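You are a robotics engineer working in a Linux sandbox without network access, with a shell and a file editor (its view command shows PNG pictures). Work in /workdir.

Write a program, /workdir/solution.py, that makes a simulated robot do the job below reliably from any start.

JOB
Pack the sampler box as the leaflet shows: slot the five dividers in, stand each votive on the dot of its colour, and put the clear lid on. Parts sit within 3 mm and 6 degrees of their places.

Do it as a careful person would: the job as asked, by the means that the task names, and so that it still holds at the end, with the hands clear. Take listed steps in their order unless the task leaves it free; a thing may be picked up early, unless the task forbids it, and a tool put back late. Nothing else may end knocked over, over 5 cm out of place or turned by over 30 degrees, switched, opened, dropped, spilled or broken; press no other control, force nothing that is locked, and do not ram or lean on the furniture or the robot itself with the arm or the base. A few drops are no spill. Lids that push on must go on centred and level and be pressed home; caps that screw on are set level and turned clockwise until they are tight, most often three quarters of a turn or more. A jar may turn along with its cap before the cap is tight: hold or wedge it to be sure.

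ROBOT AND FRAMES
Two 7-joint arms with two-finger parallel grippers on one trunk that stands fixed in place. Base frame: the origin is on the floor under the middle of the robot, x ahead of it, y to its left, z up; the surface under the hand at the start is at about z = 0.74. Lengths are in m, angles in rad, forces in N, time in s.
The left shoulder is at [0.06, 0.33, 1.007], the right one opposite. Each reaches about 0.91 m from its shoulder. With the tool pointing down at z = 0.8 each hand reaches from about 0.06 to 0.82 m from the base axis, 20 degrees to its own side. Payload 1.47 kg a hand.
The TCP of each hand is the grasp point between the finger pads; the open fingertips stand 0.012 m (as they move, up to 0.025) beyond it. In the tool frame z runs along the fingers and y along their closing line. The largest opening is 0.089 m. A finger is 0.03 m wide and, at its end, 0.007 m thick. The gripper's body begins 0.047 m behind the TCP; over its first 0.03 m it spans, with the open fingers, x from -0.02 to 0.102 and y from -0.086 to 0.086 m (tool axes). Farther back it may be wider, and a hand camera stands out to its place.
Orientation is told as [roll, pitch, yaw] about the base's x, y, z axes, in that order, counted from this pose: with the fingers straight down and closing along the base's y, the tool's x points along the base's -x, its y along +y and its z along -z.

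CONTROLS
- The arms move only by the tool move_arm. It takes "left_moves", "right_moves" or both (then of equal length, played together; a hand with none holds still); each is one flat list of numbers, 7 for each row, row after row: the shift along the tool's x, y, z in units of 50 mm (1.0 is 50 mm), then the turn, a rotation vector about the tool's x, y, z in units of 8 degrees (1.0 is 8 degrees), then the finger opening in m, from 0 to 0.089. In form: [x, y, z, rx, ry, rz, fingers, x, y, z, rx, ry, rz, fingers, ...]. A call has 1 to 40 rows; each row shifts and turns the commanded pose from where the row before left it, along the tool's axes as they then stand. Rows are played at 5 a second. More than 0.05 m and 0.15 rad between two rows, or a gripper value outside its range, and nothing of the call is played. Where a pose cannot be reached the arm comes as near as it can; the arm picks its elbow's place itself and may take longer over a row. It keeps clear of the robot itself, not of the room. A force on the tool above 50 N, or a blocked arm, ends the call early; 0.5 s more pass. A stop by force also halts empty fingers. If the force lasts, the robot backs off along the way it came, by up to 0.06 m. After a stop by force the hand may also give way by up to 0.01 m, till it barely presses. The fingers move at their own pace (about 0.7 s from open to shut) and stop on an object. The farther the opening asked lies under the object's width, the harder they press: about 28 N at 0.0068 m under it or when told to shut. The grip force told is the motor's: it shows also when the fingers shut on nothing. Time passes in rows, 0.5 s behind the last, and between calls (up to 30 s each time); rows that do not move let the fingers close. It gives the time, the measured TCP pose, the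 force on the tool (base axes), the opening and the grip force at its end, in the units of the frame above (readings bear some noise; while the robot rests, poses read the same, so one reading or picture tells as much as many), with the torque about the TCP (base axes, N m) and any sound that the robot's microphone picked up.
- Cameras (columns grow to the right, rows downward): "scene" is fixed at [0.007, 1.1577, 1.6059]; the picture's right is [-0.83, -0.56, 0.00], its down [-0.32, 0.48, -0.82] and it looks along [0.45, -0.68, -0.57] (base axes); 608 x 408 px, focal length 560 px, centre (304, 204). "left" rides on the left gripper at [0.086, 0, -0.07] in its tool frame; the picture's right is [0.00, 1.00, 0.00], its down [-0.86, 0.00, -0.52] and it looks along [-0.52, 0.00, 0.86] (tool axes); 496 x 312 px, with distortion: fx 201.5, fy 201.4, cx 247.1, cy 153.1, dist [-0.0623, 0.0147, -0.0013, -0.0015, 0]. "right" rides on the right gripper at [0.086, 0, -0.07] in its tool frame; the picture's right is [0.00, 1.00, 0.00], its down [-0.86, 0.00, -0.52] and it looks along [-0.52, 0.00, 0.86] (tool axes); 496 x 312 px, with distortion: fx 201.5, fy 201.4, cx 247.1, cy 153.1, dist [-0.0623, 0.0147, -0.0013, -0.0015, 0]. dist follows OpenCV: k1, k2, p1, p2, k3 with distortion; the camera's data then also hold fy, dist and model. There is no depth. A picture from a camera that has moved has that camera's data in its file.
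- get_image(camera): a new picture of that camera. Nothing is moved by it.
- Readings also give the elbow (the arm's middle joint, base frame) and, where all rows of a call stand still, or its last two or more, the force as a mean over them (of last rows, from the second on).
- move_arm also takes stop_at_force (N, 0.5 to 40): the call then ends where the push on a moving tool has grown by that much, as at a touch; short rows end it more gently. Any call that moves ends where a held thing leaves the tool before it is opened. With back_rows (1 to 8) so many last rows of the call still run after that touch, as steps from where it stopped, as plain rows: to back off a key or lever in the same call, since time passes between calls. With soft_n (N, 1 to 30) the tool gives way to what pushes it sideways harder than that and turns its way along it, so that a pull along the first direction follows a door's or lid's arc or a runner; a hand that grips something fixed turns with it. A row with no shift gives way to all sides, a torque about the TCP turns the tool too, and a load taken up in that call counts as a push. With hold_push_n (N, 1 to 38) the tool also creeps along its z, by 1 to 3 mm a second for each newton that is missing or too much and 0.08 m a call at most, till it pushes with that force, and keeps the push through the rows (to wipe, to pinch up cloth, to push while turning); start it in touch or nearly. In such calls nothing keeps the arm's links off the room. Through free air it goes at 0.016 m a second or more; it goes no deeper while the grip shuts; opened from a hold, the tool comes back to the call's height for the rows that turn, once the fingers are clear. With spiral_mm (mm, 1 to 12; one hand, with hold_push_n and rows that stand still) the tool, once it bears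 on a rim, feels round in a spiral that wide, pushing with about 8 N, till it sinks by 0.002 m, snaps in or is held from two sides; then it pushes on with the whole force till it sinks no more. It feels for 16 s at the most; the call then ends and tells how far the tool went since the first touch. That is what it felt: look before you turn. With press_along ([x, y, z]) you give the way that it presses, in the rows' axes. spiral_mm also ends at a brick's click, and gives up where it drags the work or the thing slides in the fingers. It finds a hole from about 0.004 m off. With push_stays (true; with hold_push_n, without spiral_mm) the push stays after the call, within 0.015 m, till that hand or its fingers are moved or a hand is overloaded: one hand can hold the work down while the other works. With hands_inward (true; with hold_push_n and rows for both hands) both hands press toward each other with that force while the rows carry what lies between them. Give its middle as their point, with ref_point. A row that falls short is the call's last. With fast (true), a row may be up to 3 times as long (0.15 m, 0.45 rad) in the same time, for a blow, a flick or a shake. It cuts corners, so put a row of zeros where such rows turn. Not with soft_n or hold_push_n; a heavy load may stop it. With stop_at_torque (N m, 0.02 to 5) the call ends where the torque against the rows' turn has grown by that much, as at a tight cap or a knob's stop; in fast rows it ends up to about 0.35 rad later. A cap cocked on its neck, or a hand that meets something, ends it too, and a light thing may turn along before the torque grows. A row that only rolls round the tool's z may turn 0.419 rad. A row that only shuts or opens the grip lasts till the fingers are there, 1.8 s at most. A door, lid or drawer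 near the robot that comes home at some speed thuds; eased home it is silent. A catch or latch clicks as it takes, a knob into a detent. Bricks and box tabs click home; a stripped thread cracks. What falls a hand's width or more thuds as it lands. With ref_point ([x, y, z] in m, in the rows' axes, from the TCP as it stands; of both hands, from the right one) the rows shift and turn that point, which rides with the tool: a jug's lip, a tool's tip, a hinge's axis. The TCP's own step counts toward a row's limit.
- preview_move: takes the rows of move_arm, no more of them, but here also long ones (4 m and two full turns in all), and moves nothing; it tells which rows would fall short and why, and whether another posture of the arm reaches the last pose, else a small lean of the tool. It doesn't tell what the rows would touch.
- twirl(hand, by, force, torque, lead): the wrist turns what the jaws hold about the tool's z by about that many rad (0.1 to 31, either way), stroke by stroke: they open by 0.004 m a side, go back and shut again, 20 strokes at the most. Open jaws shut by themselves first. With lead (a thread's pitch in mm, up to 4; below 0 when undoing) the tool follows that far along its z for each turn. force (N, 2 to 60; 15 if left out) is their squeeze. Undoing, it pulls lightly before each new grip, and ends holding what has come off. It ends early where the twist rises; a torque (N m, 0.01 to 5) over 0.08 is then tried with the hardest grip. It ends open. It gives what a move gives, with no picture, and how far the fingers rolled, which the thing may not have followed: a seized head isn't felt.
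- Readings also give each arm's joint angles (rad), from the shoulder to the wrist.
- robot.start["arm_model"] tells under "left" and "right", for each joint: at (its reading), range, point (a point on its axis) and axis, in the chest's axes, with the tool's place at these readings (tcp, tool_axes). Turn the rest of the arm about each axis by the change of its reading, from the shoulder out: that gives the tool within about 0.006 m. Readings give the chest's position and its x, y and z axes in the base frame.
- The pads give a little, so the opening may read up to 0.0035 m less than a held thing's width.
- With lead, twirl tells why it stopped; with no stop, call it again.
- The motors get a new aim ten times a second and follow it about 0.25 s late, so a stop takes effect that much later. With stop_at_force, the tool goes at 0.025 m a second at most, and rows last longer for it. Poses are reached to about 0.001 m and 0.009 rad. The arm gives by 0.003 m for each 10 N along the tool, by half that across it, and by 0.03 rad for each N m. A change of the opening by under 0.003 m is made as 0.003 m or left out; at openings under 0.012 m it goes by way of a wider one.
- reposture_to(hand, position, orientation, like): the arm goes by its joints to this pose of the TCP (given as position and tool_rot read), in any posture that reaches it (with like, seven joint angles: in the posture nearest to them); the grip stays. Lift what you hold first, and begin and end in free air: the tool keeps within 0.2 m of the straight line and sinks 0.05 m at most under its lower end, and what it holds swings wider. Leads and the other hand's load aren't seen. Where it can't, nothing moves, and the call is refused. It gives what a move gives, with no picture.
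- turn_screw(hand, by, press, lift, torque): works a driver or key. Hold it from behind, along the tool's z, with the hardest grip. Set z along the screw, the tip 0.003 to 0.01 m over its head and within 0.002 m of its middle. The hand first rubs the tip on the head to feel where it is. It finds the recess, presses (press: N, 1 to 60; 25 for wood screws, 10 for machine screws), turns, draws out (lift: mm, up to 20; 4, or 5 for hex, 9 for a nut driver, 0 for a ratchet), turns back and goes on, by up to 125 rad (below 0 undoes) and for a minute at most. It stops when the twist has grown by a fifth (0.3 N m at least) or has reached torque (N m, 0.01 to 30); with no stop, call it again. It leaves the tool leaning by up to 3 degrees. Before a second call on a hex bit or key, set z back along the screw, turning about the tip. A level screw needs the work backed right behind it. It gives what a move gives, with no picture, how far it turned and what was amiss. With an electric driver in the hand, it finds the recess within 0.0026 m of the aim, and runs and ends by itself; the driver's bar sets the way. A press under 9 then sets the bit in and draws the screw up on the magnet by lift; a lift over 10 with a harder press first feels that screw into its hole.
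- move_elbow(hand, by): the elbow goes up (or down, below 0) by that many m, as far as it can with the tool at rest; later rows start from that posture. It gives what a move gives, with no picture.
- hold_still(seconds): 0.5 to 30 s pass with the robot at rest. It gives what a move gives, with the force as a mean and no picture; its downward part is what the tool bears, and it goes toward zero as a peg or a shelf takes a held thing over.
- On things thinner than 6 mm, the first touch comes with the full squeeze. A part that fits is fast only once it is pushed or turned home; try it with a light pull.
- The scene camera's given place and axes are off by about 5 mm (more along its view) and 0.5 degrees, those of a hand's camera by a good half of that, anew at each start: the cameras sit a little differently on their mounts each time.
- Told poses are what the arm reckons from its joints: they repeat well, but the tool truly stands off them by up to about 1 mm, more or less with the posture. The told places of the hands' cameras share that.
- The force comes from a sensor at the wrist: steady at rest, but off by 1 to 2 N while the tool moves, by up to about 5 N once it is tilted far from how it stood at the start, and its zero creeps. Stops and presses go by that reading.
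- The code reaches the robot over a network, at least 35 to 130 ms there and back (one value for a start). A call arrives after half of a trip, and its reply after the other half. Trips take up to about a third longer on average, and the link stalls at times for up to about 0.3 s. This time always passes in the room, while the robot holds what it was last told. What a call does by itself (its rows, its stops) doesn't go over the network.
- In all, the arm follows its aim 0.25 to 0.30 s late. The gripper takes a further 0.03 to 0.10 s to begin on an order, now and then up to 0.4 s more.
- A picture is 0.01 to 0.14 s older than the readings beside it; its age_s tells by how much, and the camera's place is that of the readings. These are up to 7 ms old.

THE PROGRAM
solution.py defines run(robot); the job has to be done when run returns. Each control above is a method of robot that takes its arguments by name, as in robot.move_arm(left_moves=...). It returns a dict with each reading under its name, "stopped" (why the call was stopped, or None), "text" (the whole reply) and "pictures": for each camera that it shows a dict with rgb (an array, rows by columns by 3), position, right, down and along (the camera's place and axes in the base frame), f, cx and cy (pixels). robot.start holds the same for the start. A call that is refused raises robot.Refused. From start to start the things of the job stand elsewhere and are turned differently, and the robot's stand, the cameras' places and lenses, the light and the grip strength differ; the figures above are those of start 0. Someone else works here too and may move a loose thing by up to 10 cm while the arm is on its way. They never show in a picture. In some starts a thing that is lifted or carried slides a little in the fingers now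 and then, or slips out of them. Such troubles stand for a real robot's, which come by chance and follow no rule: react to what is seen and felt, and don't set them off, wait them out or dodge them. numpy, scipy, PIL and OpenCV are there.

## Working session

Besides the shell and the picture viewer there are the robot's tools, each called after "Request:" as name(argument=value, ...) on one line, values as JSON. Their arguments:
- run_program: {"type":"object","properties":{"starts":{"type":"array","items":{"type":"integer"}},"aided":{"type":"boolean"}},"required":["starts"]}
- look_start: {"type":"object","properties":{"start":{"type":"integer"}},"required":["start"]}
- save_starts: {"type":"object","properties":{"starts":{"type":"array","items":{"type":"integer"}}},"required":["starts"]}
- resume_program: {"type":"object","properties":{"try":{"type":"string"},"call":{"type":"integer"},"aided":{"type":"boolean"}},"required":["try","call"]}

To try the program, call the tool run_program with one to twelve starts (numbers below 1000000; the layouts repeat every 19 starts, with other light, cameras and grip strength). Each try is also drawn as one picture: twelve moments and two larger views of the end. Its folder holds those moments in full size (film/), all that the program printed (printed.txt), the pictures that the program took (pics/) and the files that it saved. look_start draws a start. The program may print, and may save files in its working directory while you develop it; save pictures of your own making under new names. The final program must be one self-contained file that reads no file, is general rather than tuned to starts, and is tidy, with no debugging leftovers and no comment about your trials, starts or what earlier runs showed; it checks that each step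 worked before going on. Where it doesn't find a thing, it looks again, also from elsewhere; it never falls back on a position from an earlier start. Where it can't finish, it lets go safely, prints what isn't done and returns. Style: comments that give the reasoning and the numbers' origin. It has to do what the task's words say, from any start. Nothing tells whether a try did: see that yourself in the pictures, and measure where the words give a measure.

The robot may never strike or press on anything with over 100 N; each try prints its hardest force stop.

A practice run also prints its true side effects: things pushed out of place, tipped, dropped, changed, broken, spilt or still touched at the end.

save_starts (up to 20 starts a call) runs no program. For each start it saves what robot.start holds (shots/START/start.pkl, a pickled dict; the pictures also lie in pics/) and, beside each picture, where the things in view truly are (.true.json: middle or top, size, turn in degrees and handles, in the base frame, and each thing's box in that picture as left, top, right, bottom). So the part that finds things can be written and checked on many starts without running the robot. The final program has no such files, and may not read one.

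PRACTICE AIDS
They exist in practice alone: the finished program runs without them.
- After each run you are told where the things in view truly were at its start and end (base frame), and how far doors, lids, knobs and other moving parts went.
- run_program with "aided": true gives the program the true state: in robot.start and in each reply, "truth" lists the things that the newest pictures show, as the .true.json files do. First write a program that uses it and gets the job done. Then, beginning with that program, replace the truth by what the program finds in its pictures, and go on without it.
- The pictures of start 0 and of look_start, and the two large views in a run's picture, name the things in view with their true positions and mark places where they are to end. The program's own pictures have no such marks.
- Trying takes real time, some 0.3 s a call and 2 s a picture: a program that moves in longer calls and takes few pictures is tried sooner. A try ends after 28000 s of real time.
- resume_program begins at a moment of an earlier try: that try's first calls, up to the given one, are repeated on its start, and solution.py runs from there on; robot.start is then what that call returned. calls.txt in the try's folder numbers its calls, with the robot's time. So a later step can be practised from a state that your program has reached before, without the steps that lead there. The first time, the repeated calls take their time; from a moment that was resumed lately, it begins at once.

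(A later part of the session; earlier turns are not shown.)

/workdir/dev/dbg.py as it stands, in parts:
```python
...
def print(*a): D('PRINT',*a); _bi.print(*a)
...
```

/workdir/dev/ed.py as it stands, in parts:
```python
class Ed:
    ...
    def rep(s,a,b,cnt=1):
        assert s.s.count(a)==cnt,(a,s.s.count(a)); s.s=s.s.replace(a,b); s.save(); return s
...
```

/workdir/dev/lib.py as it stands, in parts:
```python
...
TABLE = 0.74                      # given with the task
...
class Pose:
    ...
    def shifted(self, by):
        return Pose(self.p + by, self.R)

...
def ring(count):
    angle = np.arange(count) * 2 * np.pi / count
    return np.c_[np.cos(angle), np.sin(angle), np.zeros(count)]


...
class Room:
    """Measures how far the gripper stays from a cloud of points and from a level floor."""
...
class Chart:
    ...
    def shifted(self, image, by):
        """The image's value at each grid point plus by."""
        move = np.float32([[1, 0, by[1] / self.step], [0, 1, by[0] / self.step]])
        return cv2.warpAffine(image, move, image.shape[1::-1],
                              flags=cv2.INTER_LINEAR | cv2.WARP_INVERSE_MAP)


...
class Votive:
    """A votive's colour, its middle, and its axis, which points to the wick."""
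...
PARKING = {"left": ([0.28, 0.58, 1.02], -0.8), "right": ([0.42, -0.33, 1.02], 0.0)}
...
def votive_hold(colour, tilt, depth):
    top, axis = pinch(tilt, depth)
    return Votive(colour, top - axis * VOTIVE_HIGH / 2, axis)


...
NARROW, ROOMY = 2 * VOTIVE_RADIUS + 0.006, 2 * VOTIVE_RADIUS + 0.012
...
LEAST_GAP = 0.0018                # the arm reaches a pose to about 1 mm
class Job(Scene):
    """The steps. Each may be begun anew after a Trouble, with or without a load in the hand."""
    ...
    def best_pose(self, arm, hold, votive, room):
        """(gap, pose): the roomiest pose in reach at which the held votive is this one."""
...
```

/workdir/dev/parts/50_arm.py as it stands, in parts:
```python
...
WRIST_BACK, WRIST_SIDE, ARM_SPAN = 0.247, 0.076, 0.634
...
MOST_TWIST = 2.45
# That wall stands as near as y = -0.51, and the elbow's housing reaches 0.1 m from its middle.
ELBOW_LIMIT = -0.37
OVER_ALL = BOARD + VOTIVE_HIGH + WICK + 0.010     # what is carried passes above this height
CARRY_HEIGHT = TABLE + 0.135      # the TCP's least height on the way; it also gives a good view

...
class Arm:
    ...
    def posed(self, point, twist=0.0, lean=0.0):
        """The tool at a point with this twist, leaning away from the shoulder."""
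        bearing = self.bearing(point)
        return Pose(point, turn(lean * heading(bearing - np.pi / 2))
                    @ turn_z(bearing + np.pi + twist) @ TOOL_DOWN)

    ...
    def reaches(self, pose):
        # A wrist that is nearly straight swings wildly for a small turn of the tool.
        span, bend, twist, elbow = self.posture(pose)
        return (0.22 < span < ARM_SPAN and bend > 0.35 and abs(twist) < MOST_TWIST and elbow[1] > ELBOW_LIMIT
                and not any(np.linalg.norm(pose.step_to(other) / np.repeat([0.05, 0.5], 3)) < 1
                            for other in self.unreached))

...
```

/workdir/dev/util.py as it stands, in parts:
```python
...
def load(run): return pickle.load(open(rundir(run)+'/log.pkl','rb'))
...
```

```bash
cd /workdir/dev; cat parts/60_scene.py; cat parts/40_votive.py
```

```text
# ------------------------------------------------------------ what is where: the scene
# Where to aim a wide view (x, y, twist) when something is sought. Together they cover
# the table from two or three sides; the first three show where the votives are laid out.
STATIONS = {"left": [(0.62, 0.22, 1.57), (0.62, 0.33, 0.0), (0.62, 0.40, -1.57), (0.42, 0.25, 0.0),
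                     (0.45, 0.05, 1.0), (0.80, 0.50, 0.0), (0.45, 0.55, -1.0)],
            "right": [(0.58, -0.03, 1.57), (0.62, -0.27, -1.57), (0.62, -0.30, 0.0), (0.42, -0.15, 0.0),
                      (0.62, -0.30, 1.57), (0.45, -0.30, 0.0)]}
# The right arm parks with its upper arm upright, which keeps the elbow off the wall.
PARKING = {"left": ([0.28, 0.58, 1.02], -0.8), "right": ([0.42, -0.33, 1.02], 0.0)}
WHOLE_TABLE = ([0.22, -0.62], [1.0, 0.76])


class Scene:
    """Keeps track of the things on the table, and moves the arms about among them."""

    def __init__(self, robot):
        self.left, self.right = self.arms = [
            Arm(robot, side, table_tint(robot.start["pictures"][side])) for side in ("left", "right")]
        self.working = None       # the arm that is not parked
        self.box = self.lid = self.leaflet = None
        self.dividers = []        # (pose, length) of those not yet in the box
        self.votives = []         # those not yet on their dots
        self.slotted = set()
        self.closed = False
        self.filled = {}          # cell index: its votive, in the box's frame

    @property
    def carrier(self):
        return next((arm for arm in self.arms if arm.load), None)

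    @property
    def lid_in_hand(self):
        return bool(self.carrier and self.carrier.load.haze)

    # ---- getting about
    def obstacles(self, but=None):
        clouds = [votive.cloud() for votive in self.votives + self.packed() if votive is not but]
        clouds += [block_cloud(pose, [-length / 2, -0.002, -DIVIDER_HIGH], [length / 2, 0.002, 0.0])
                   for pose, length in self.dividers if pose is not but]
        if self.box:
            clouds.append(block_cloud(self.box, [*-BASE_HALF, TABLE], [*BASE_HALF, RIM]))
        if self.lid and self.lid is not but and not self.lid_in_hand:
            clouds.append(block_cloud(self.lid, [*-BASE_HALF, -LID_HIGH], [*BASE_HALF, 0.0]))
        if self.leaflet:
            clouds.append(leaflet_cloud(self.leaflet))
        return np.concatenate([np.zeros((0, 3)), *clouds])

    def packed(self):
        return [votive.moved(self.box) for votive in self.filled.values()]

    def park(self, arm):
        goal, upright = arm.posed(*PARKING[arm.side]), arm.lifted(arm.posed(arm.aim.p, arm.twist(arm.aim)))
        if arm.aim.R[2, 2] > -0.9 and arm.reaches(upright):   # a leaning tool would fold the arm on the way
            self.travel(arm, upright)
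        with contextlib.suppress(FellShort):
            self.travel(arm, goal)
        arm.reposture(goal)

    def use(self, arm):
        """Only one arm is over the table at a time."""
        if self.working not in (arm, None):
            self.park(self.working)
        elif abs(arm.joints[2]) > 0.9 and not arm.load:       # the elbow has drifted
            self.park(arm)
        self.working = arm
        return arm

    def travel(self, arm, goal):
        """Up, across and down to the goal. The hand turns only well short of the leaflet."""
        if np.linalg.norm((goal.p - arm.aim.p)[:2]) < 0.015 and np.linalg.norm(arm.aim.step_to(goal)[3:]) < 0.15:
            return arm.move(goal)
        ends = [arm.lifted(arm.aim), arm.lifted(goal)]
        limit = self.leaflet.p[0] - 0.12 if self.leaflet else np.inf
        drawn_back = [pose.shifted([min(limit - pose.p[0], 0.0), 0, 0]) for pose in ends]
        arm.move(ends[0], *drawn_back, ends[1], goal)

    def view_of(self, arm, target, distance, twist):
        """A picture of the target from about this side, or None if the arm can't get there."""
        if not arm.load:
            arm.opening = WIDE_OPEN
        room = Room(self.obstacles(), BOARD, arm.opening)
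        for change in (0.0, 0.4, -0.4, 0.8, -0.8):
            pose = arm.viewpoint(np.array(target, float), distance, twist + change)
            if pose and room.gap(arm.lifted(pose)) >= Room.PLENTY:
                with contextlib.suppress(FellShort):      # a picture from nearby does as well
                    self.travel(self.use(arm), arm.lifted(pose))
                return arm.look(LID_HAZE * self.closed)
        return None

    def nearer_arms(self, point):
        return sorted(self.arms, key=lambda arm: np.linalg.norm(point - arm.shoulder))

    def close_views(self, target, distance, twists):
        """Pictures of the target from these sides, one at a time."""
        arms = self.nearer_arms(target)
        arm = self.working if self.working and self.working.reaches(self.working.posed(target)) else arms[0]
        return filter(None, (self.view_of(arm, target, distance, twist) for twist in twists))

    def wide_views(self, arms):
        """Pictures from all stations of these arms, one at a time."""
        for arm in arms:
            yield from filter(None, (self.view_of(arm, [x, y, TABLE], 0.37, twist)
                                     for x, y, twist in STATIONS[arm.side]))

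    # ---- the box
    def calibrate(self, arm):
        """Find the empty box, and measure the camera's mount on it from four sides."""
        views = [view for view in itertools.islice(self.wide_views([arm]), 1)]
        self.box = search_box(views[0]) or self.box or self.seek_box()
        for twist, distance in ((2.0, 0.24), (0.7, 0.26), (-0.7, 0.20), (-1.9, 0.24)):
            views += filter(None, [self.view_of(arm, self.box @ (FLOOR * UP), distance, twist)])
        mount, box, fit = fit_mount(views, TOLD_MOUNT, self.box)
        D('mount', arm.side, np.round(fit.x[3:] * 1e3, 1), P(box), F(fit))
        if fit.support < 0.85 or len(views) < 4:
            self.box = None
            raise Trouble("the pictures of the box don't agree")
        arm.mount, self.box = mount, box
        self.leaflet = self.leaflet or find_leaflet(views)

    def see_box(self, view, hidden=(), guess=None):
        """Measure the box in this view, which the hulls hidden partly cover. True if it shows."""
        guess = guess or self.box
        cover = [votive.hull() for votive in self.votives] + [*hidden]
        box, fit = fit_box(view.without(cover), guess, self.filled, self.slotted)
        D('box', P(box), F(fit))
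        if fit.support < 0.6 or fit.count < 25:
            return False
        self.box = box
        return True

    def seek_box(self):
        for view in self.wide_views([self.working] + [arm for arm in self.arms if arm is not self.working]):
            box = search_box(view, self.filled)
            if box and self.box and abs(wrap(box.yaw - self.box.yaw)) > np.pi / 2 and not self.filled:
                box = box @ Pose(R=turn_z(np.pi))
            if box and self.see_box(view, guess=box):
                return self.box
        raise Trouble("the box is nowhere to be seen")

    def find_box(self, view, hidden=()):
        """Measure the box, which may have been moved since it was last seen."""
        before = self.box
        if not self.see_box(view, hidden):
            box = search_box(view.without(hidden), self.filled)
            if box and abs(wrap(box.yaw - before.yaw)) > np.pi / 2:
                box = box @ Pose(R=turn_z(np.pi))
            if not (box and self.see_box(view, hidden, box)):
                self.seek_box()
                raise Trouble("the box had to be sought")
        if np.linalg.norm(self.box.p - before.p) > 0.008:
            raise Trouble("the box has been moved")

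    def in_box(self, point, margin=0.0):
        return self.box and np.all(np.abs(self.box.inverse() @ point)[:2] < BASE_HALF + margin)

    # ---- the dividers and the lid
    def note_dividers(self, view, near):
        found = [(*fit_divider([view], pose, length, [0.003, 0.003, 1e-6, 1e-6, 1e-6, 0.03]), length)
                 for pose, length in search_dividers(view, near) if not self.in_box(pose.p)]
        for pose, fit, length in found:
            D('divider', length, P(pose), F(fit))
            if fit.support > 0.82:
                self.dividers = [old for old in self.dividers if np.linalg.norm(old[0].p - pose.p) > 0.02]
                self.dividers.append((pose, length))

    def find_divider(self, length):
        """Of the loose dividers of this length, one that is in the box, else the farthest from the lid."""
        def looks():
            for wide in self.wide_views([self.right, self.left]):
                near = wide.on_level(wide.centre, BOARD)
                hints = [pose.p for pose, _ in search_dividers(wide, near) if not self.in_box(pose.p)]
                if hints:
                    middle = np.median(hints, axis=0)
                    yield from ((view, middle) for view in self.close_views(middle, 0.28, (-1.57, 1.57)))

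        search = looks()
        while not any(size == length for _, size in self.dividers):
            look = next(search, None)
            if look is None:
                raise Trouble("no divider of the next length is to be seen")
            self.note_dividers(*look)
        return min((pose for pose, size in self.dividers if size == length),
                   key=lambda pose: (not self.in_box(pose.p), pose.p[0]))

    def measure_lid(self, head):
        """Look at the knob from two sides, and from more if the lid's outline is not clear."""
        looks = []
        for view in self.close_views(head - HEAD_HEIGHT * UP, 0.21, (-1.3, 1.3, 0.0, -2.2)):
            looks.append((view, knob_hints(view, Chart(head - 0.13, head + 0.13, 0.002), head[2])[:3]))
            views, hints = zip(*looks[-2:])
            points = [point for point, miss in (crossing(views, pair) for pair in itertools.product(*hints))
                      if len(views) == 2 and miss < 0.006 and 0.05 < point[2] - TABLE < 0.16]
            # A lid that has fallen may lie askew on the rack or on the box.
            for most_tilt, point in itertools.product((0.0, np.radians(24)), points[:2]):
                lid, fit = search_lid(views, point, most_tilt)
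                D('lid', P(lid), F(fit))
                if fit.support > 0.5:
                    return lid
        return None

    def find_lid(self):
        def hints():
            if self.lid:
                yield self.lid @ (HEAD_HEIGHT * UP)
            for view in self.wide_views([self.right, self.left]):
                places = knob_hints(view, Chart(*WHOLE_TABLE, 0.002), BOARD + LID_HIGH + HEAD_HEIGHT)
                yield from [place for place in places if self.is_free_place(place)][:2]

        self.lid = next(filter(None, map(self.measure_lid, hints())), None)
        if not self.lid:
            raise Trouble("the lid is nowhere to be seen")

    # ---- the votives
    def is_free_place(self, point):
        """Neither in the box nor on the leaflet, both of which bear coloured prints."""
        behind, across, _ = self.leaflet.inverse() @ point if self.leaflet else (-1, 0, 0)
        return not self.in_box(point) and not (behind > 0.01 and abs(across) < LEAFLET_WIDE / 2)

    def note_votives(self, view, chart):
        """Bring the list of loose votives up to date in the part of the table that is charted."""
        hints = [hint for hint in votive_hints(view, chart) if self.is_free_place(hint.middle)]
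        kept = []
        for votive in self.votives + hints:
            if any(np.linalg.norm((votive.middle - other.middle)[:2]) < 0.028 for other in kept):
                continue
            clear = in_front(view, votive, self.votives + hints + self.packed())
            if not chart.holds(votive.middle) or np.mean(clear.sees(clear.project(votive.hull()))) < 0.6:
                kept.append(votive)
                continue
            hinted = any(hint.colour == votive.colour and np.linalg.norm((hint.middle - votive.middle)[:2]) < 0.02
                         for hint in hints)
            fitted, fit = fit_votive([clear], votive, STANDING if votive.upright else KNOWN_TILT)
            fitted.sure = fit.support > 0.72 and np.linalg.norm(view.camera.p - fitted.middle) < 0.28
            D('votive', V(fitted), F(fit), 'hinted' * hinted, 'old' * (votive in self.votives))
            if fit.support > 0.55 and (fitted.sure or not votive.sure):
                kept.append(fitted)
            elif hinted or fit.support > 0.55:
                votive.sure &= fit.support > 0.4
                kept.append(votive)
        self.votives = kept

    def votive_near(self, colour, place, within):
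        near = [votive for votive in self.votives
                if votive.colour == colour and np.linalg.norm((votive.middle - place)[:2]) < within]
        return min(near, key=lambda votive: np.linalg.norm(votive.middle - place), default=None)

    def inspect(self, votive):
        """Look closely at a votive; if it doesn't stand, from more sides. None if it is none."""
        views = []
        for view in self.close_views(votive.middle, 0.19, (0.0, -1.2, 1.2)):
            self.note_votives(view, Chart(votive.middle - 0.14, votive.middle + 0.14, 0.0025))
            votive = self.votive_near(votive.colour, votive.middle, 0.03) or votive
            if votive.sure and votive.upright:
                return votive
            views.append(in_front(view, votive, self.votives + self.packed()))
        self.votives = [other for other in self.votives if other is not votive]
        if views:
            votive, fit = fit_any_votive(views, votive)
            D('inspected', V(votive), F(fit))
            if fit.support > 0.55:
                votive.sure = True
                self.votives.append(votive)
                return votive
        return None

    def find_votive(self, colour, goal):
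        """A votive of this colour that has been seen closely; the one nearest to the goal."""
        search = self.wide_views([self.left, self.right])
        for _ in range(40):
            votive = self.votive_near(colour, goal, np.inf)
            if votive and votive.sure:
                return votive
            if votive:
                self.inspect(votive)
                continue
            view = next(search, None)
            if view is None:
                break
            self.note_votives(view, Chart(*WHOLE_TABLE, 0.0025))
        raise Trouble(f"no {colour} votive is to be seen")

    def bare_spots(self, arm):
        """Places on the bare table before the box and the board, which both arms reach."""
        middle = np.array([0.40, 0.14, TABLE])
        view = self.view_of(arm, middle, 0.33, 0.0)
        chart = Chart(middle - [0.09, 0.2, 0], middle + [0.15, 0.26, 0], 0.0025)
        self.note_votives(view, chart)
        pixels = view.project(chart.points(TABLE))
        grey = view.sees(pixels) & (view.sample(view.saturation, pixels) < 0.2) & (view.sample(view.value, pixels) > 0.2)
        room = ndimage.distance_transform_edt(np.pad(grey, 1))[1:-1, 1:-1] * chart.step
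        spots = chart.points(TABLE)[::12, ::12][room[::12, ::12] > 0.04]
        cloud = self.obstacles()[:, :2]
        gaps = [min(np.linalg.norm(cloud - spot[:2], axis=1).min(), 0.1) for spot in spots]
        order = np.argsort([0.2 * np.linalg.norm(spot - middle) - gap for spot, gap in zip(spots, gaps)])
        return [spots[i] for i in order if gaps[i] > 0.045]


# -------------------------------------------------------------- seeing the votives
class Votive:
    """A votive's colour, its middle, and its axis, which points to the wick."""

    def __init__(self, colour, middle, axis=UP):
        self.colour, self.middle, self.axis = colour, np.array(middle, float), np.array(axis, float)
        self.sure = False         # whether a close look has shown it so

    def moved(self, pose):
        return Votive(self.colour, pose @ self.middle, pose.R @ self.axis)

    def shifted(self, by):
        return self.moved(Pose(by))

    @property
    def frame(self):
        return Pose(self.middle, axes_along(self.axis))

    @property
    def top(self):
        return self.middle + self.axis * VOTIVE_HIGH / 2

    @property
    def foot(self):
        return self.middle - self.axis * VOTIVE_HIGH / 2

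    @property
    def upright(self):
        return self.axis[2] > np.cos(0.2)

    def rings(self, count, levels):
        """Points round its side, on rings from the foot to the top."""
        circle = ring(count) @ self.frame.R.T
        return line_between(self.foot + FOOT_RADIUS * circle, self.top + VOTIVE_RADIUS * circle,
                            np.linspace(0, 1, levels)[:, None, None]).reshape(-1, 3)

    def hull(self):
        return self.rings(16, 2)

    def cloud(self):
        return np.r_[self.rings(40, 6), [self.top + WICK * self.axis]]

    def edges(self, view):
        return cone_edges(view, self.foot, self.top, FOOT_RADIUS, VOTIVE_RADIUS, self.colour)

    def top_edges(self, count, inside=None):
        """The rim of its top when it stands, halfway round the bevel."""
        circle = ring(count)
        return Edges(self.top - BEVEL / 2 * UP + (VOTIVE_RADIUS - 0.7 * BEVEL) * circle,
                     np.cross(UP, circle), circle, inside)


def in_front(view, votive, others):
    """The view without those of the other votives that could hide this one."""
    distance = np.linalg.norm(votive.middle - view.camera.p)
    return view.without([other.hull() for other in others
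                         if 0.025 < np.linalg.norm(other.middle - votive.middle) < 0.2
                         and np.linalg.norm(other.middle - view.camera.p) < distance])


def fit_votive(views, guess, spread, error=0.008):
    """Fit a votive's place and axis; spread is for x, y, z and two angles of tilt."""
    axes = axes_along(guess.axis)

    def votive(x):
        return Votive(guess.colour, guess.middle + x[:3], unit(axes @ [x[3], x[4], 1.0]))

    nearest = min(np.linalg.norm(view.camera.p - guess.middle) for view in views)
    reach = max(error * views[0].focal[0] / nearest, 2.0)
    fit = Fit(views, lambda x, view: votive(x).edges(view), np.zeros(5), spread,
              [*np.geomspace(reach, 2.0, 4)])
    return votive(fit.x), fit


def fit_top(views, guess):
    """Fit the rim of a standing votive's top, which is all that shows of it in the box."""
    fit = Fit(views, lambda x, _: [guess.shifted(np.r_[x, 0.0]).top_edges(40)],
              np.zeros(2), [0.004, 0.004], (5, 3, 2, 2))
    return guess.shifted(np.r_[fit.x, 0.0]), fit


STANDING = [0.01, 0.01, 0.004, 1e-6, 1e-6]
TOPPLED = [0.01, 0.01, 0.008, 0.5, 0.5]
KNOWN_LEVEL = [0.003, 0.003, 0.0002, 0.005, 0.005]
KNOWN_TILT = [0.004, 0.004, 0.0005, 0.01, 0.01]


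def fit_any_votive(views, guess):
    """The best fit of a votive near this one, standing or toppled in any direction."""
    best, fit = fit_votive(views, guess, STANDING if guess.upright else TOPPLED)
    if fit.support > 0.8:
        return best, fit
    # A toppled votive lies flat or leans on something: 70 degrees is near enough to both.
    tries = [fit_votive(views, Votive(guess.colour, guess.middle - 0.004 * UP, unit(direction + 0.36 * UP)),
                        TOPPLED) for direction in ring(8)]
    votive = max(tries, key=lambda pair: pair[1].support)[0]
    # Its taper tells a votive's top from its foot.
    tries = [fit_votive(views, Votive(guess.colour, votive.middle, sign * votive.axis), TOPPLED, 0.004)
             for sign in (1, -1)]
    return max(tries + [(best, fit)], key=lambda pair: pair[1].support + 0.1 * (pair[0] is best))


def colour_patches(view, chart, mask):
    """How well a votive's patch of this mask fits at each place (0 to about 0.6).

    Whether it stands or lies, a votive fills a disc 29 mm above the table. Taking off
    the wider surroundings leaves no peak on a large sheet.
    """
    share = view.sample(view.masks[mask] * view.clear, view.project(chart.points(TABLE + 0.029)))
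    return (cv2.GaussianBlur(share, (0, 0), 0.010 / chart.step)
            - cv2.GaussianBlur(share, (0, 0), 0.030 / chart.step))


def white_tops(view, chart):
    """The share of a top's rim that is sharp and lighter within; shadows are soft."""
    pixels = view.project(chart.points(TABLE + 0.054))
    light = np.log(view.sample(view.balanced[..., 2].copy(), pixels) + 0.05)
    white = view.sample(view.masks["white"] * view.clear, pixels)
    share = sum(np.clip((chart.shifted(light, 0.0155 * out) - chart.shifted(light, 0.0215 * out)) / 0.1, -1, 1)
                * chart.shifted(white, 0.0155 * out) for out in ring(20)) / 20
    return cv2.GaussianBlur(share, (0, 0), 0.002 / chart.step)


def votive_hints(view, chart, toppled_white=False):
    """Standing votives at the places where there seem to be any, the likeliest first."""
    merits = [(colour, colour_patches(view, chart, colour) / 0.27) for colour in PAINTS]
    merits.append(("white", white_tops(view, chart) / 0.72))
    if toppled_white:
        merits.append(("white", colour_patches(view, chart, "bright") / 0.4))
    hints = []
    for colour, merit in merits:
        peaks = (merit > 1) & (merit == ndimage.maximum_filter(merit, round(0.04 / chart.step)))
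        hints += [(merit[i, j], Votive(colour, [*chart.xy[i, j], TABLE + 0.029])) for i, j in np.argwhere(peaks)]
    return [votive for _, votive in sorted(hints, key=lambda hint: -hint[0])]
```

```bash
cd /workdir/dev; cat dbg.py build.sh r.sh lg.sh sm.sh ed.py util.py t3.py; W=200 ./lg.sh 019 5 | tail -70 | cut -c1-200
```

```text
# ---- DEBUG
import pickle as _pk, time as _time, builtins as _bi
_LOG=[]
_OUT=open('dbg.txt','w')
def D(*a): _bi.print(*a,file=_OUT,flush=True)
def print(*a): D('PRINT',*a); _bi.print(*a)
_LAST={}
class _Spy:
    def __init__(s,r): s._r=r
    def __getattr__(s,n): return getattr(s._r,n)
    def get_image(s,**k):
        r=s._r.get_image(**k); _LAST['r']=r; return r
_look=Arm.look
def _dlook(self,*a,**k):
    v=_look(self,*a,**k)
    import inspect
    tag='/'.join(f.function for f in inspect.stack()[1:4])
    pic=_LAST['r']['pictures'][self.side]
    _LOG.append(dict(tag=tag,side=self.side,rgb=v.rgb.astype(np.uint8),cam={k:pic[k] for k in ('f','fy','cx','cy','dist') if k in pic},tool=(v.tool.p,v.tool.R),mount=(self.mount.p,self.mount.R),width=self.width,tint=self.tint,t=self.reading['time_s'],truth=_LAST['r'].get('truth')))
    D('  [pic %d %s %s t=%.0f cpu=%.0f]'%(len(_LOG)-1,self.side,tag,self.reading['time_s'],_time.process_time()))
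    return v
Arm.look=_dlook
_play=Arm.play
def _dplay(self,poses,**o):
    s=_play(self,poses,**o); r=self.reading
    m=poses[-1].step_to(self.pose)
    D('  mv %s n=%d t=%.1f p=%s miss=%s %s F=%s w=%.4f/%.0f el=%s q=%s %s %s'%(self.side[0],len(poses),r['time_s'],np.round(self.pose.p*1e3,1).tolist(),np.round(m[:3]*1e3,1).tolist(),np.round(np.degrees(m[3:]),1).tolist(),r[self.side+'_force'],self.width,r[self.side+'_grip_force'],np.round(r[self.side+'_elbow'],2).tolist(),np.round(r[self.side+'_joint angles'],1).tolist(),(s or '')[:150],[l for l in r['text'].split('\n') if 'sound' in l or 'heard' in l] or ''))
    return s
Arm.play=_dplay
def P(pose): return '(%.1f %.1f %.1f | %.2f %.2f %.2f)'%(*pose.p*1e3,*np.degrees(Rotation.from_matrix(pose.R).as_euler('xyz')))
def F(fit): return 'sup %.2f n %d doubt %s'%(fit.support,fit.count,np.round(fit.doubt*1e3,2).tolist())
def V(v): return '%s(%.1f %.1f %.1f | %.2f %.2f %.2f)%s'%(v.colour,*v.middle*1e3,*v.axis,'!'*bool(v.sure))
_run=run
def run(robot):
    t=_time.process_time()
    try: _run(_Spy(robot))
    except Exception:
        import traceback; D(traceback.format_exc()); _bi.print(traceback.format_exc()[-400:])
    finally:
        _pk.dump(_LOG,open('log.pkl','wb')); D('cpu',_time.process_time()-t)
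#!/bin/bash
# usage: build.sh [extra files...]  (parts + extras -> solution.py)
cd /workdir; cat dev/parts/*.py "$@" > solution.py; cat dev/parts/*.py > dev/lib.py; python3 -m py_compile solution.py
#!/bin/bash
# run a scratch script given on stdin inside dev/
cd /workdir/dev; cat > _s$$.py; OMP_NUM_THREADS=1 OPENBLAS_NUM_THREADS=1 python3 _s$$.py "$@"; rm -f _s$$.py
#!/bin/bash
# lg.sh run start [from-regex]: the filtered debug log
grep -v '  mv\|\[pic\|^votive\|^divider\|^box\|^place' /workdir/runs/$1_start$2/dbg.txt | sed -n "/${3:-.}/,\$p" | sed 's/doubt \[[^]]*\]//' | cut -c1-${W:-150}
#!/bin/bash
# sm.sh run: one short summary for each start of a run
for d in /workdir/runs/$1_start*; do echo "== $(basename $d) $(grep -c '\[pic' $d/dbg.txt) pics $(grep '^cpu' $d/dbg.txt | cut -c1-8)"; grep '^PRINT\|^LOST\|Error' $d/dbg.txt | sed 's/^PRINT //; s/; the commanded pose.*//; s/stopped in row [0-9]* ([a-z ]*): //' | cut -c1-${W:-120} | uniq -c | sed 's/^ *1 /  /; s/^   */  /' | head -${N:-8}; done
class Ed:
    def __init__(s,p): s.p='/workdir/dev/parts/'+p if '/' not in p else p; s.s=open(s.p).read()
    def rep(s,a,b,cnt=1):
        assert s.s.count(a)==cnt,(a,s.s.count(a)); s.s=s.s.replace(a,b); s.save(); return s
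    def between(s,a,b,new):
        i=s.s.index(a); j=s.s.index(b,i) if b else len(s.s); s.s=s.s[:i]+new+s.s[j:]; s.save(); return s
    def save(s): open(s.p,'w').write(s.s)
import sys,glob,pickle,json; sys.path.insert(0,'/workdir/dev')
from lib import *
from tile import tile
np.set_printoptions(suppress=True,linewidth=200,precision=4)
CAM=dict(f=201.5,fy=201.4,cx=247.1,cy=153.1,dist=[-0.0623,0.0147,-0.0013,-0.0015,0])
def rundir(run): return sorted(glob.glob(f'/workdir/runs/{run}*'))[0]
def load(run): return pickle.load(open(rundir(run)+'/log.pkl','rb'))
def mk(l,mount=None): return View(dict(l.get('cam',CAM),rgb=l['rgb']),Pose(*l['tool']),Pose(*l['mount']) if mount is None else mount,l['width'],l['tint'])
def P(pose): return '(%.1f %.1f %.1f | %.2f %.2f %.2f)'%(*pose.p*1e3,*np.degrees(Rotation.from_matrix(pose.R).as_euler('xyz')))
def F(fit): return 'sup %.2f n %d doubt %s'%(fit.support,fit.count,np.round(fit.doubt*1e3,2).tolist())
def bgr(v,s=1): return cv2.resize(np.clip(v.rgb,0,255).astype(np.uint8)[...,::-1],None,fx=s,fy=s,interpolation=cv2.INTER_CUBIC)
def dots(im,v,pts,s,col=(0,0,255),r=1):
    for u in v.project(np.asarray(pts).reshape(-1,3)): cv2.circle(im,tuple(np.clip(np.round((u+.5)*s-.5),-999,9999).astype(int).tolist()),r,col,-1)
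    return im
def ortho(v,frame,w,h,res):
    a,b=np.meshgrid((np.arange(int(w/res))+.5)*res-w/2,(np.arange(int(h/res))+.5)*res-h/2)
    return np.clip(v.sample(v.rgb,v.project(frame@np.dstack([a,-b,0*a])),cv2.INTER_CUBIC),0,255).astype(np.uint8)[...,::-1].copy()
NOM=Pose([0.0863,0,-0.0698],Rotation.from_euler('zyx',[90,-31.15,0],degrees=True).as_matrix())
def old(l,m):
    cam=camera_pose(l['pic']); return View(l['pic'],cam@NOM.inverse(),NOM.nudged(m),0.089,np.ones(3))
def loads(n,pre=('009','010','011')):
    for p in pre:
        g=glob.glob(f'/workdir/runs/{p}_start{n}/log.pkl')
        if g: return pickle.load(open(g[0],'rb'))
def V(v): return '%s(%.1f %.1f %.1f | %.2f %.2f %.2f)%s'%(v.colour,*v.middle*1e3,*v.axis,'!'*bool(v.sure))
import lib
lib.P,lib.F,lib.V=P,F,V
lib.D=lambda *a:None
def loadr(run,n): return pickle.load(open(f'/workdir/runs/{run}_start{n}/log.pkl','rb'))
from util import *
def tv(l): return [Votive('x',t['centre']) for t in l['truth'] if t['name']=='votive']
def tbox(L):
    for l in L[::-1]:
        for t in l['truth']:
            if 'box' in t['name']: return flat_pose(*t['centre'][:2],np.radians(t['yaw']%180))
inspected purple(371.3 119.4 758.5 | 1.00 0.00 0.02) sup 0.87 n 113 
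plan right purple(371.3 119.4 758.5 | 1.00 0.00 0.02)! hold purple(-12.2 0.0 20.0 | 0.94 0.00 -0.34) gap 6.3
near purple(369.9 119.6 757.4 | 1.00 -0.00 0.02) rise -8.8
held purple(-14.2 -0.3 20.1 | 0.94 0.01 -0.34) sup 0.86 n 24 
aside purple(370.0 300.0 765.0 | 0.00 0.00 1.00)
PRINT stand votive 8 (purple) on its dot: the right arm: a pose is out of reach
held purple(-13.8 -0.0 19.8 | 0.94 0.00 -0.34) sup 0.78 n 21 
aside purple(400.0 300.0 765.0 | 0.00 0.00 1.00)
PRINT stand votive 8 (purple) on its dot: the right arm: a pose is out of reach
held purple(-13.8 -0.1 19.8 | 0.94 0.00 -0.35) sup 0.78 n 21 
aside purple(430.0 330.0 765.0 | 0.00 0.00 1.00)
PRINT stand votive 8 (purple) on its dot: the right arm: a pose is out of reach
inspected purple(371.5 119.5 758.5 | 1.00 -0.01 0.02) sup 0.89 n 116 
plan left purple(371.5 119.5 758.5 | 1.00 -0.01 0.02)! hold purple(-2.8 0.0 16.6 | 0.94 0.00 -0.34) gap 6.4
near purple(370.3 119.7 757.4 | 1.00 -0.01 0.02) rise -8.8
held purple(-4.0 -0.6 16.8 | 0.94 0.01 -0.33) sup 0.92 n 22 
aside purple(370.0 300.0 758.2 | 1.00 0.00 0.00)
held purple(-4.0 -0.5 16.9 | 0.94 0.00 -0.34) sup 0.96 n 23 
lowered True (-0.0 0.4 -0.2 | -0.17 0.15 0.08) [-0.4, 0.2, 0.9]
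inspected purple(372.2 298.8 758.3 | 1.00 0.00 0.01) sup 0.87 n 113 
plan left purple(372.2 298.8 758.3 | 1.00 0.00 0.01)! hold purple(-12.2 0.0 20.0 | 0.94 0.00 -0.34) gap 5.8
near purple(371.4 299.0 757.5 | 1.00 -0.00 0.02) rise -9.1
held purple(-13.5 -0.3 19.6 | 0.94 -0.00 -0.34) sup 0.93 n 25 
aside purple(370.0 120.0 758.2 | 1.00 0.00 0.00)
held purple(-13.4 -0.3 19.5 | 0.94 -0.00 -0.34) sup 0.93 n 25 
lowered True (0.1 -0.0 -0.2 | 0.10 -0.14 0.07) [0.1, 0.2, 0.9]
inspected purple(372.0 117.9 759.3 | 1.00 -0.00 0.01) sup 0.89 n 116 
plan left purple(372.0 117.9 759.3 | 1.00 -0.00 0.01)! hold purple(-2.8 0.0 16.6 | 0.94 0.00 -0.34) gap 6.7
near purple(371.3 118.2 758.1 | 1.00 -0.00 0.02) rise -9.5
held purple(-3.3 -0.4 17.2 | 0.94 0.00 -0.34) sup 0.88 n 21 
aside purple(370.0 300.0 758.2 | 1.00 0.00 0.00)
held purple(-3.4 -0.4 17.4 | 0.94 0.00 -0.34) sup 0.92 n 22 
lowered True (-0.2 -0.4 -0.5 | -0.22 0.02 -0.23) [0.0, -0.3, 0.9]
inspected purple(370.9 299.9 758.4 | 1.00 0.00 0.00) sup 0.88 n 115 
plan left purple(370.9 299.9 758.4 | 1.00 0.00 0.00)! hold purple(-12.2 0.0 20.0 | 0.94 0.00 -0.34) gap 5.8
near purple(370.2 300.2 757.3 | 1.00 0.00 0.02) rise -8.9
held purple(-15.1 -0.2 19.9 | 0.94 -0.00 -0.34) sup 0.86 n 24 
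aside purple(370.0 120.0 758.2 | 1.00 0.00 0.00)
held purple(-14.8 -0.3 19.7 | 0.94 -0.00 -0.33) sup 0.79 n 22 
lowered True (0.2 -0.2 0.3 | 0.07 0.08 0.02) [0.1, 0.0, 0.2]
inspected purple(372.6 119.1 758.9 | 1.00 0.00 0.02) sup 0.89 n 116 
plan left purple(372.6 119.1 758.9 | 1.00 0.00 0.02)! hold purple(-2.8 0.0 16.6 | 0.94 0.00 -0.34) gap 6.7
near purple(372.2 119.4 757.8 | 1.00 0.00 0.03) rise -9.1
held purple(-4.9 -0.2 17.1 | 0.94 -0.00 -0.33) sup 0.96 n 23 
aside purple(370.0 300.0 758.2 | 1.00 0.00 0.00)
held purple(-4.9 -0.2 17.2 | 0.94 -0.00 -0.33) sup 0.88 n 21 
lowered True (-0.2 -0.4 -0.1 | 0.05 -0.09 -0.24) [-0.1, -0.2, 0.9]
inspected purple(371.4 299.8 758.1 | 1.00 0.00 0.01) sup 0.88 n 114 
plan left purple(371.4 299.8 758.1 | 1.00 0.00 0.01)! hold purple(-12.2 0.0 20.0 | 0.94 0.00 -0.34) gap 5.9
near purple(370.8 300.1 757.4 | 1.00 0.01 0.01) rise -9.0
held purple(-14.4 -0.5 20.8 | 0.94 0.00 -0.33) sup 0.96 n 26 
aside purple(370.0 120.0 758.2 | 1.00 0.00 0.00)
held purple(-14.4 -0.6 20.8 | 0.94 0.00 -0.33) sup 0.81 n 22 
lowered True (0.4 -0.6 0.5 | -0.27 0.17 -0.12) [0.2, -0.4, 1.2]
inspected purple(373.3 120.2 759.5 | 1.00 -0.01 0.02) sup 0.84 n 109 
plan left purple(373.3 120.2 759.5 | 1.00 -0.01 0.02)! hold purple(-2.8 0.0 16.6 | 0.94 0.00 -0.34) gap 7.2
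near purple(372.7 120.2 758.2 | 1.00 -0.00 0.03) rise -9.4
held purple(-4.0 -0.5 17.0 | 0.94 0.00 -0.34) sup 0.88 n 21 
aside purple(370.0 300.0 758.2 | 1.00 0.00 0.00)
held purple(-4.0 -0.4 17.1 | 0.94 0.00 -0.34) sup 0.88 n 22 
lowered True (-0.1 -0.3 -0.8 | 0.03 0.01 -0.11) [0.0, -0.5, 1.1]
inspected purple(371.2 299.2 758.4 | 1.00 0.00 0.01) sup 0.88 n 115 
plan left purple(371.2 299.2 758.4 | 1.00 0.00 0.01)! hold purple(-12.2 0.0 20.0 | 0.94 0.00 -0.34) gap 6.1
near purple(370.4 299.4 757.7 | 1.00 0.00 0.02) rise -9.1
held purple(-12.8 -0.2 20.2 | 0.94 -0.00 -0.34) sup 0.89 n 25 
aside purple(370.0 120.0 758.2 | 1.00 0.00 0.00)
held purple(-12.6 -0.2 20.1 | 0.94 -0.00 -0.34) sup 0.89 n 25 
lowered True (0.2 -0.2 -0.5 | -0.05 0.05 0.05) [0.0, -0.2, 0.5]
PRINT Not finished: could not stand votive 8 (purple) on its dot. Dividers in: 5 of 5; votives on their dots: 7 of 12; lid not on.
cpu 155.026834191
```

```bash
cd /workdir/dev; ./r.sh <<'E'
import re,glob,numpy as np
rows=[]
for f in sorted(glob.glob('/workdir/runs/01[789]_start*/dbg.txt')):
    for l in open(f):
        m=re.match(r'  mv (.) n=(\d+) t=\S+ p=(\[.*?\]) miss=(\[.*?\]) (\[.*?\]) F=.*el=(\[.*?\]) q=(\[.*?\]) (.*)',l)
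        if m:
            rows.append((f.split('/')[-2],m[1],eval(m[3]),eval(m[4]),eval(m[5]),eval(m[6]),eval(m[7]),m[8]))
print(len(rows))
bad=[r for r in rows if 'reach' in r[7]]
for r in bad[:30]: print(r[0],r[1],r[2],'miss',np.round(np.linalg.norm(r[3])),np.round(np.linalg.norm(r[4])),'el',r[5],'%.2f'%np.hypot(*r[5][:2]),r[6])
ok=[r for r in rows if 'reach' not in r[7]]
d=np.array([np.hypot(*r[5][:2]) for r in ok]); print(np.percentile(d,[0,.1,1,5,25]))
for i in np.argsort(d)[:8]: r=ok[i]; print(r[0],r[1],r[2],'el',r[5],r[6])
E
python3 - <<'E'
import pickle,glob
s=pickle.load(open(sorted(glob.glob('/workdir/shots/*/start.pkl'))[0],'rb'))
for side in ('left','right'):
    print(side,s['arm_model'][side]['range'])
E
```

```text
4792
019_start1 r [387.7, 267.4, 875.4] miss 35.0 26.0 el [0.13, -0.09, 1.17] 0.16 [1.3, 0.8, -0.0, 1.3, -0.9, 1.2, 1.9]
019_start1 r [387.1, 268.2, 875.0] miss 42.0 34.0 el [0.13, -0.09, 1.17] 0.16 [1.3, 0.8, -0.0, 1.3, -0.9, 1.2, 1.8]
019_start1 r [387.2, 267.9, 874.8] miss 38.0 35.0 el [0.12, -0.09, 1.17] 0.15 [1.3, 0.8, -0.0, 1.3, -0.9, 1.1, 1.9]
019_start2 r [393.4, 241.4, 875.7] miss 34.0 23.0 el [0.12, -0.1, 1.18] 0.16 [1.3, 0.8, -0.0, 1.3, -0.9, 1.2, 1.9]
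019_start5 r [366.8, 241.4, 875.8] miss 62.0 30.0 el [0.13, -0.11, 1.2] 0.17 [1.2, 0.7, 0.1, 1.5, -0.9, 1.1, 1.9]
019_start5 r [366.7, 241.4, 875.8] miss 59.0 37.0 el [0.13, -0.11, 1.2] 0.17 [1.2, 0.7, 0.1, 1.5, -0.9, 1.1, 1.9]
019_start5 r [366.7, 241.4, 875.8] miss 102.0 30.0 el [0.13, -0.11, 1.2] 0.17 [1.2, 0.7, 0.1, 1.5, -0.9, 1.1, 1.9]
019_start7 r [441.7, 239.8, 875.0] miss 8.0 6.0 el [0.12, -0.06, 1.12] 0.13 [1.4, 1.0, -0.2, 1.1, -1.0, 1.4, 2.0]
019_start7 r [441.9, 239.6, 875.0] miss 66.0 8.0 el [0.12, -0.06, 1.12] 0.13 [1.4, 1.0, -0.2, 1.1, -1.0, 1.4, 2.0]
019_start7 r [436.8, 244.2, 875.3] miss 32.0 24.0 el [0.12, -0.07, 1.14] 0.14 [1.4, 0.9, -0.2, 1.2, -1.1, 1.3, 2.1]
[0.13416408 0.13892444 0.2211443  0.29206164 0.33526109]
019_start7 r [441.9, 239.6, 875.0] el [0.12, -0.06, 1.12] [1.4, 1.0, -0.2, 1.1, -1.0, 1.4, 2.0]
019_start7 r [441.9, 239.6, 875.0] el [0.12, -0.06, 1.12] [1.4, 1.0, -0.2, 1.1, -1.0, 1.4, 2.0]
019_start7 r [441.9, 239.6, 875.0] el [0.12, -0.06, 1.12] [1.4, 1.0, -0.2, 1.1, -1.0, 1.4, 2.0]
019_start7 r [441.9, 239.6, 875.0] el [0.12, -0.06, 1.12] [1.4, 1.0, -0.2, 1.1, -1.0, 1.4, 2.0]
019_start7 r [436.9, 244.3, 875.3] el [0.12, -0.07, 1.14] [1.4, 0.9, -0.2, 1.2, -1.1, 1.3, 2.1]
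019_start7 r [436.9, 244.3, 875.3] el [0.12, -0.07, 1.14] [1.4, 0.9, -0.2, 1.2, -1.1, 1.3, 2.1]
019_start1 r [387.1, 268.0, 874.8] el [0.12, -0.09, 1.17] [1.3, 0.8, -0.0, 1.3, -0.9, 1.1, 1.9]
019_start1 r [387.1, 268.0, 874.8] el [0.12, -0.09, 1.17] [1.3, 0.8, -0.0, 1.3, -0.9, 1.1, 1.9]
left [[-3.05433, 3.05433], [-2.02458, 2.05949], [-3.05433, 3.05433], [-0.05236, 3.15905], [-3.05433, 3.05433], [-1.65806, 3.10669], [-3.05433, 3.05433]]
right [[-3.05433, 3.05433], [-2.02458, 2.05949], [-3.05433, 3.05433], [-0.05236, 3.15905], [-3.05433, 3.05433], [-1.65806, 3.10669], [-3.05433, 3.05433]]
```

```bash
cd /workdir/dev; python3 - <<'E'
from ed import Ed
e=Ed('50_arm.py')
e.rep('''ELBOW_LIMIT = -0.37
''','''ELBOW_LIMIT = -0.37
POST_GAP = 0.21                   # an elbow nearer to the base axis meets the post between the shoulders
''')
e.rep('''        return (0.22 < span < ARM_SPAN and bend > 0.35 and abs(twist) < MOST_TWIST and elbow[1] > ELBOW_LIMIT
''','''        return (0.22 < span < ARM_SPAN and bend > 0.35 and abs(twist) < MOST_TWIST
                and elbow[1] > ELBOW_LIMIT and np.linalg.norm(elbow[:2]) > POST_GAP
''')
E
./build.sh dev/dbg.py; cat > fake.py <<'E'
from t3 import *
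class FakeRobot:
    def __init__(s,n=0):
        s.start=pickle.load(open(sorted(glob.glob('/workdir/shots/*/start.pkl'))[n],'rb'))
def job(n=0):
    j=Job(FakeRobot(n))
    for a in j.arms: a.aim=a.posed(*PARKING[a.side])
    return j
E
./r.sh <<'E'
from fake import *
import time
j=job()
def hold(tilt,depth,off):
    return votive_hold('x',tilt,depth).shifted(off*np.array([np.cos(tilt),0,np.sin(tilt)]))
room=Room(np.zeros((0,3)),TABLE,ROOMY)
print('standing: rows tilt, cols y (x=.37 | .45); L/R')
for t in range(30,100,10):
    s=''
    for x in (0.33,0.39,0.45,0.51):
        for y in np.arange(-0.06,0.41,0.09):
            v=Votive('x',[x,y,TABLE+0.025])
            s+=''.join((a.side[0] if j.best_pose(a,hold(np.radians(t),0.012,0.005),v,room)[0]>0.004 else '.') for a in j.arms)+' '
        s+='| '
    print(t,s)
print('lying picks: rows tilt, cols direction 0..315')
for x,y in ((0.37,0.12),(0.37,0.3),(0.45,0.0),(0.6,0.3),(0.7,0.45)):
    print(x,y)
    for t in range(30,90,10):
        s=''
        for d in ring(12):
            v=Votive('x',[x,y,TABLE+0.0185],d)
            s+=''.join((a.side[0] if j.best_pose(a,hold(np.radians(t),0.012,0.005),v,room)[0]>LEAST_GAP else '.') for a in j.arms)+' '
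        print(t,s)
E
```

```text
standing: rows tilt, cols y (x=.37 | .45); L/R
30 lr lr lr lr lr l. | lr lr lr lr lr lr | lr lr lr lr lr lr | lr lr lr lr lr l. | 
40 l. .r .r .r .r .r | lr lr .r .r .r .r | lr lr lr lr .r .r | lr lr lr lr lr lr | 
50 .. .. .r .r .r .r | .. .. .r .r .r .r | l. .r .r .r .r .r | lr lr .r .r .r .r | 
60 .. .. .. .r .r .r | .. .. .r .r .r .r | l. .. .r .r .r .r | l. .r .r .r .r .r | 
70 .. .. .. .r .r .r | .. .. .r .r .r .r | l. .. .r .r .r .r | l. lr .r .r .r .r | 
80 .. .. .. .. .. .. | .. .. .. .. .. .. | .. .. .. .. .. .. | .. .. .. .. .. .. | 
90 .. .. .. .. .. .. | .. .. .. .. .. .. | .. .. .. .. .. .. | .. .. .. .. .. .. | 
lying picks: rows tilt, cols direction 0..315
0.37 0.12
30 .. .. .. .. .. .. .. .. .. .. .. .. 
40 .. .. .. .. .. .. .. .. .. .. .. .. 
50 lr l. l. l. .. .. l. l. l. lr lr lr 
60 lr lr lr lr l. .. lr lr l. lr lr lr 
70 lr lr lr lr lr .r lr lr lr lr lr lr 
80 lr lr lr lr lr lr lr lr l. lr lr lr 
0.37 0.3
30 .. .. .. .. .. .. .. .. .. .. .. .. 
40 .. .. .. .. .. .. .. .. .. .. .. .. 
50 l. l. l. l. l. .. .. .. l. lr lr lr 
60 l. l. l. l. l. .. .. .. l. lr lr lr 
70 lr l. l. l. l. .. .. l. l. lr lr lr 
80 lr lr l. l. l. l. l. l. l. l. lr lr 
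0.45 0.0
30 .. .. .. .. .. .. .. .. .. .. .. .. 
40 .. .. .. .. .. .. .. .. .. .. .. .. 
50 lr l. lr lr .r .r lr l. l. lr lr .r 
60 lr lr lr lr lr .r lr l. lr lr lr lr 
70 lr lr lr lr lr lr lr lr lr lr lr lr 
80 lr lr lr lr lr lr lr lr lr lr lr lr 
0.6 0.3
30 .. .. .. .. .. .. .. .. .. .. .. .. 
40 .. .. .. .. .. .. .. .. .. .. .. .. 
50 .. l. l. l. l. .. .. lr l. lr l. .. 
60 l. l. l. l. l. l. .. l. l. lr l. l. 
70 l. l. l. l. l. l. l. l. l. l. l. l. 
80 l. l. l. l. l. l. .. l. l. l. l. l. 
0.7 0.45
30 .. .. .. .. .. .. .. .. .. .. .. .. 
40 .. .. .. .. .. .. .. .. .. .. .. .. 
50 .. .. .. l. l. l. .. .. l. l. .. .. 
60 .. .. .. l. l. l. l. l. l. l. l. .. 
70 .. .. l. l. l. l. .. l. l. l. l. l. 
80 l. l. l. l. l. l. .. l. l. l. l. l. 
```

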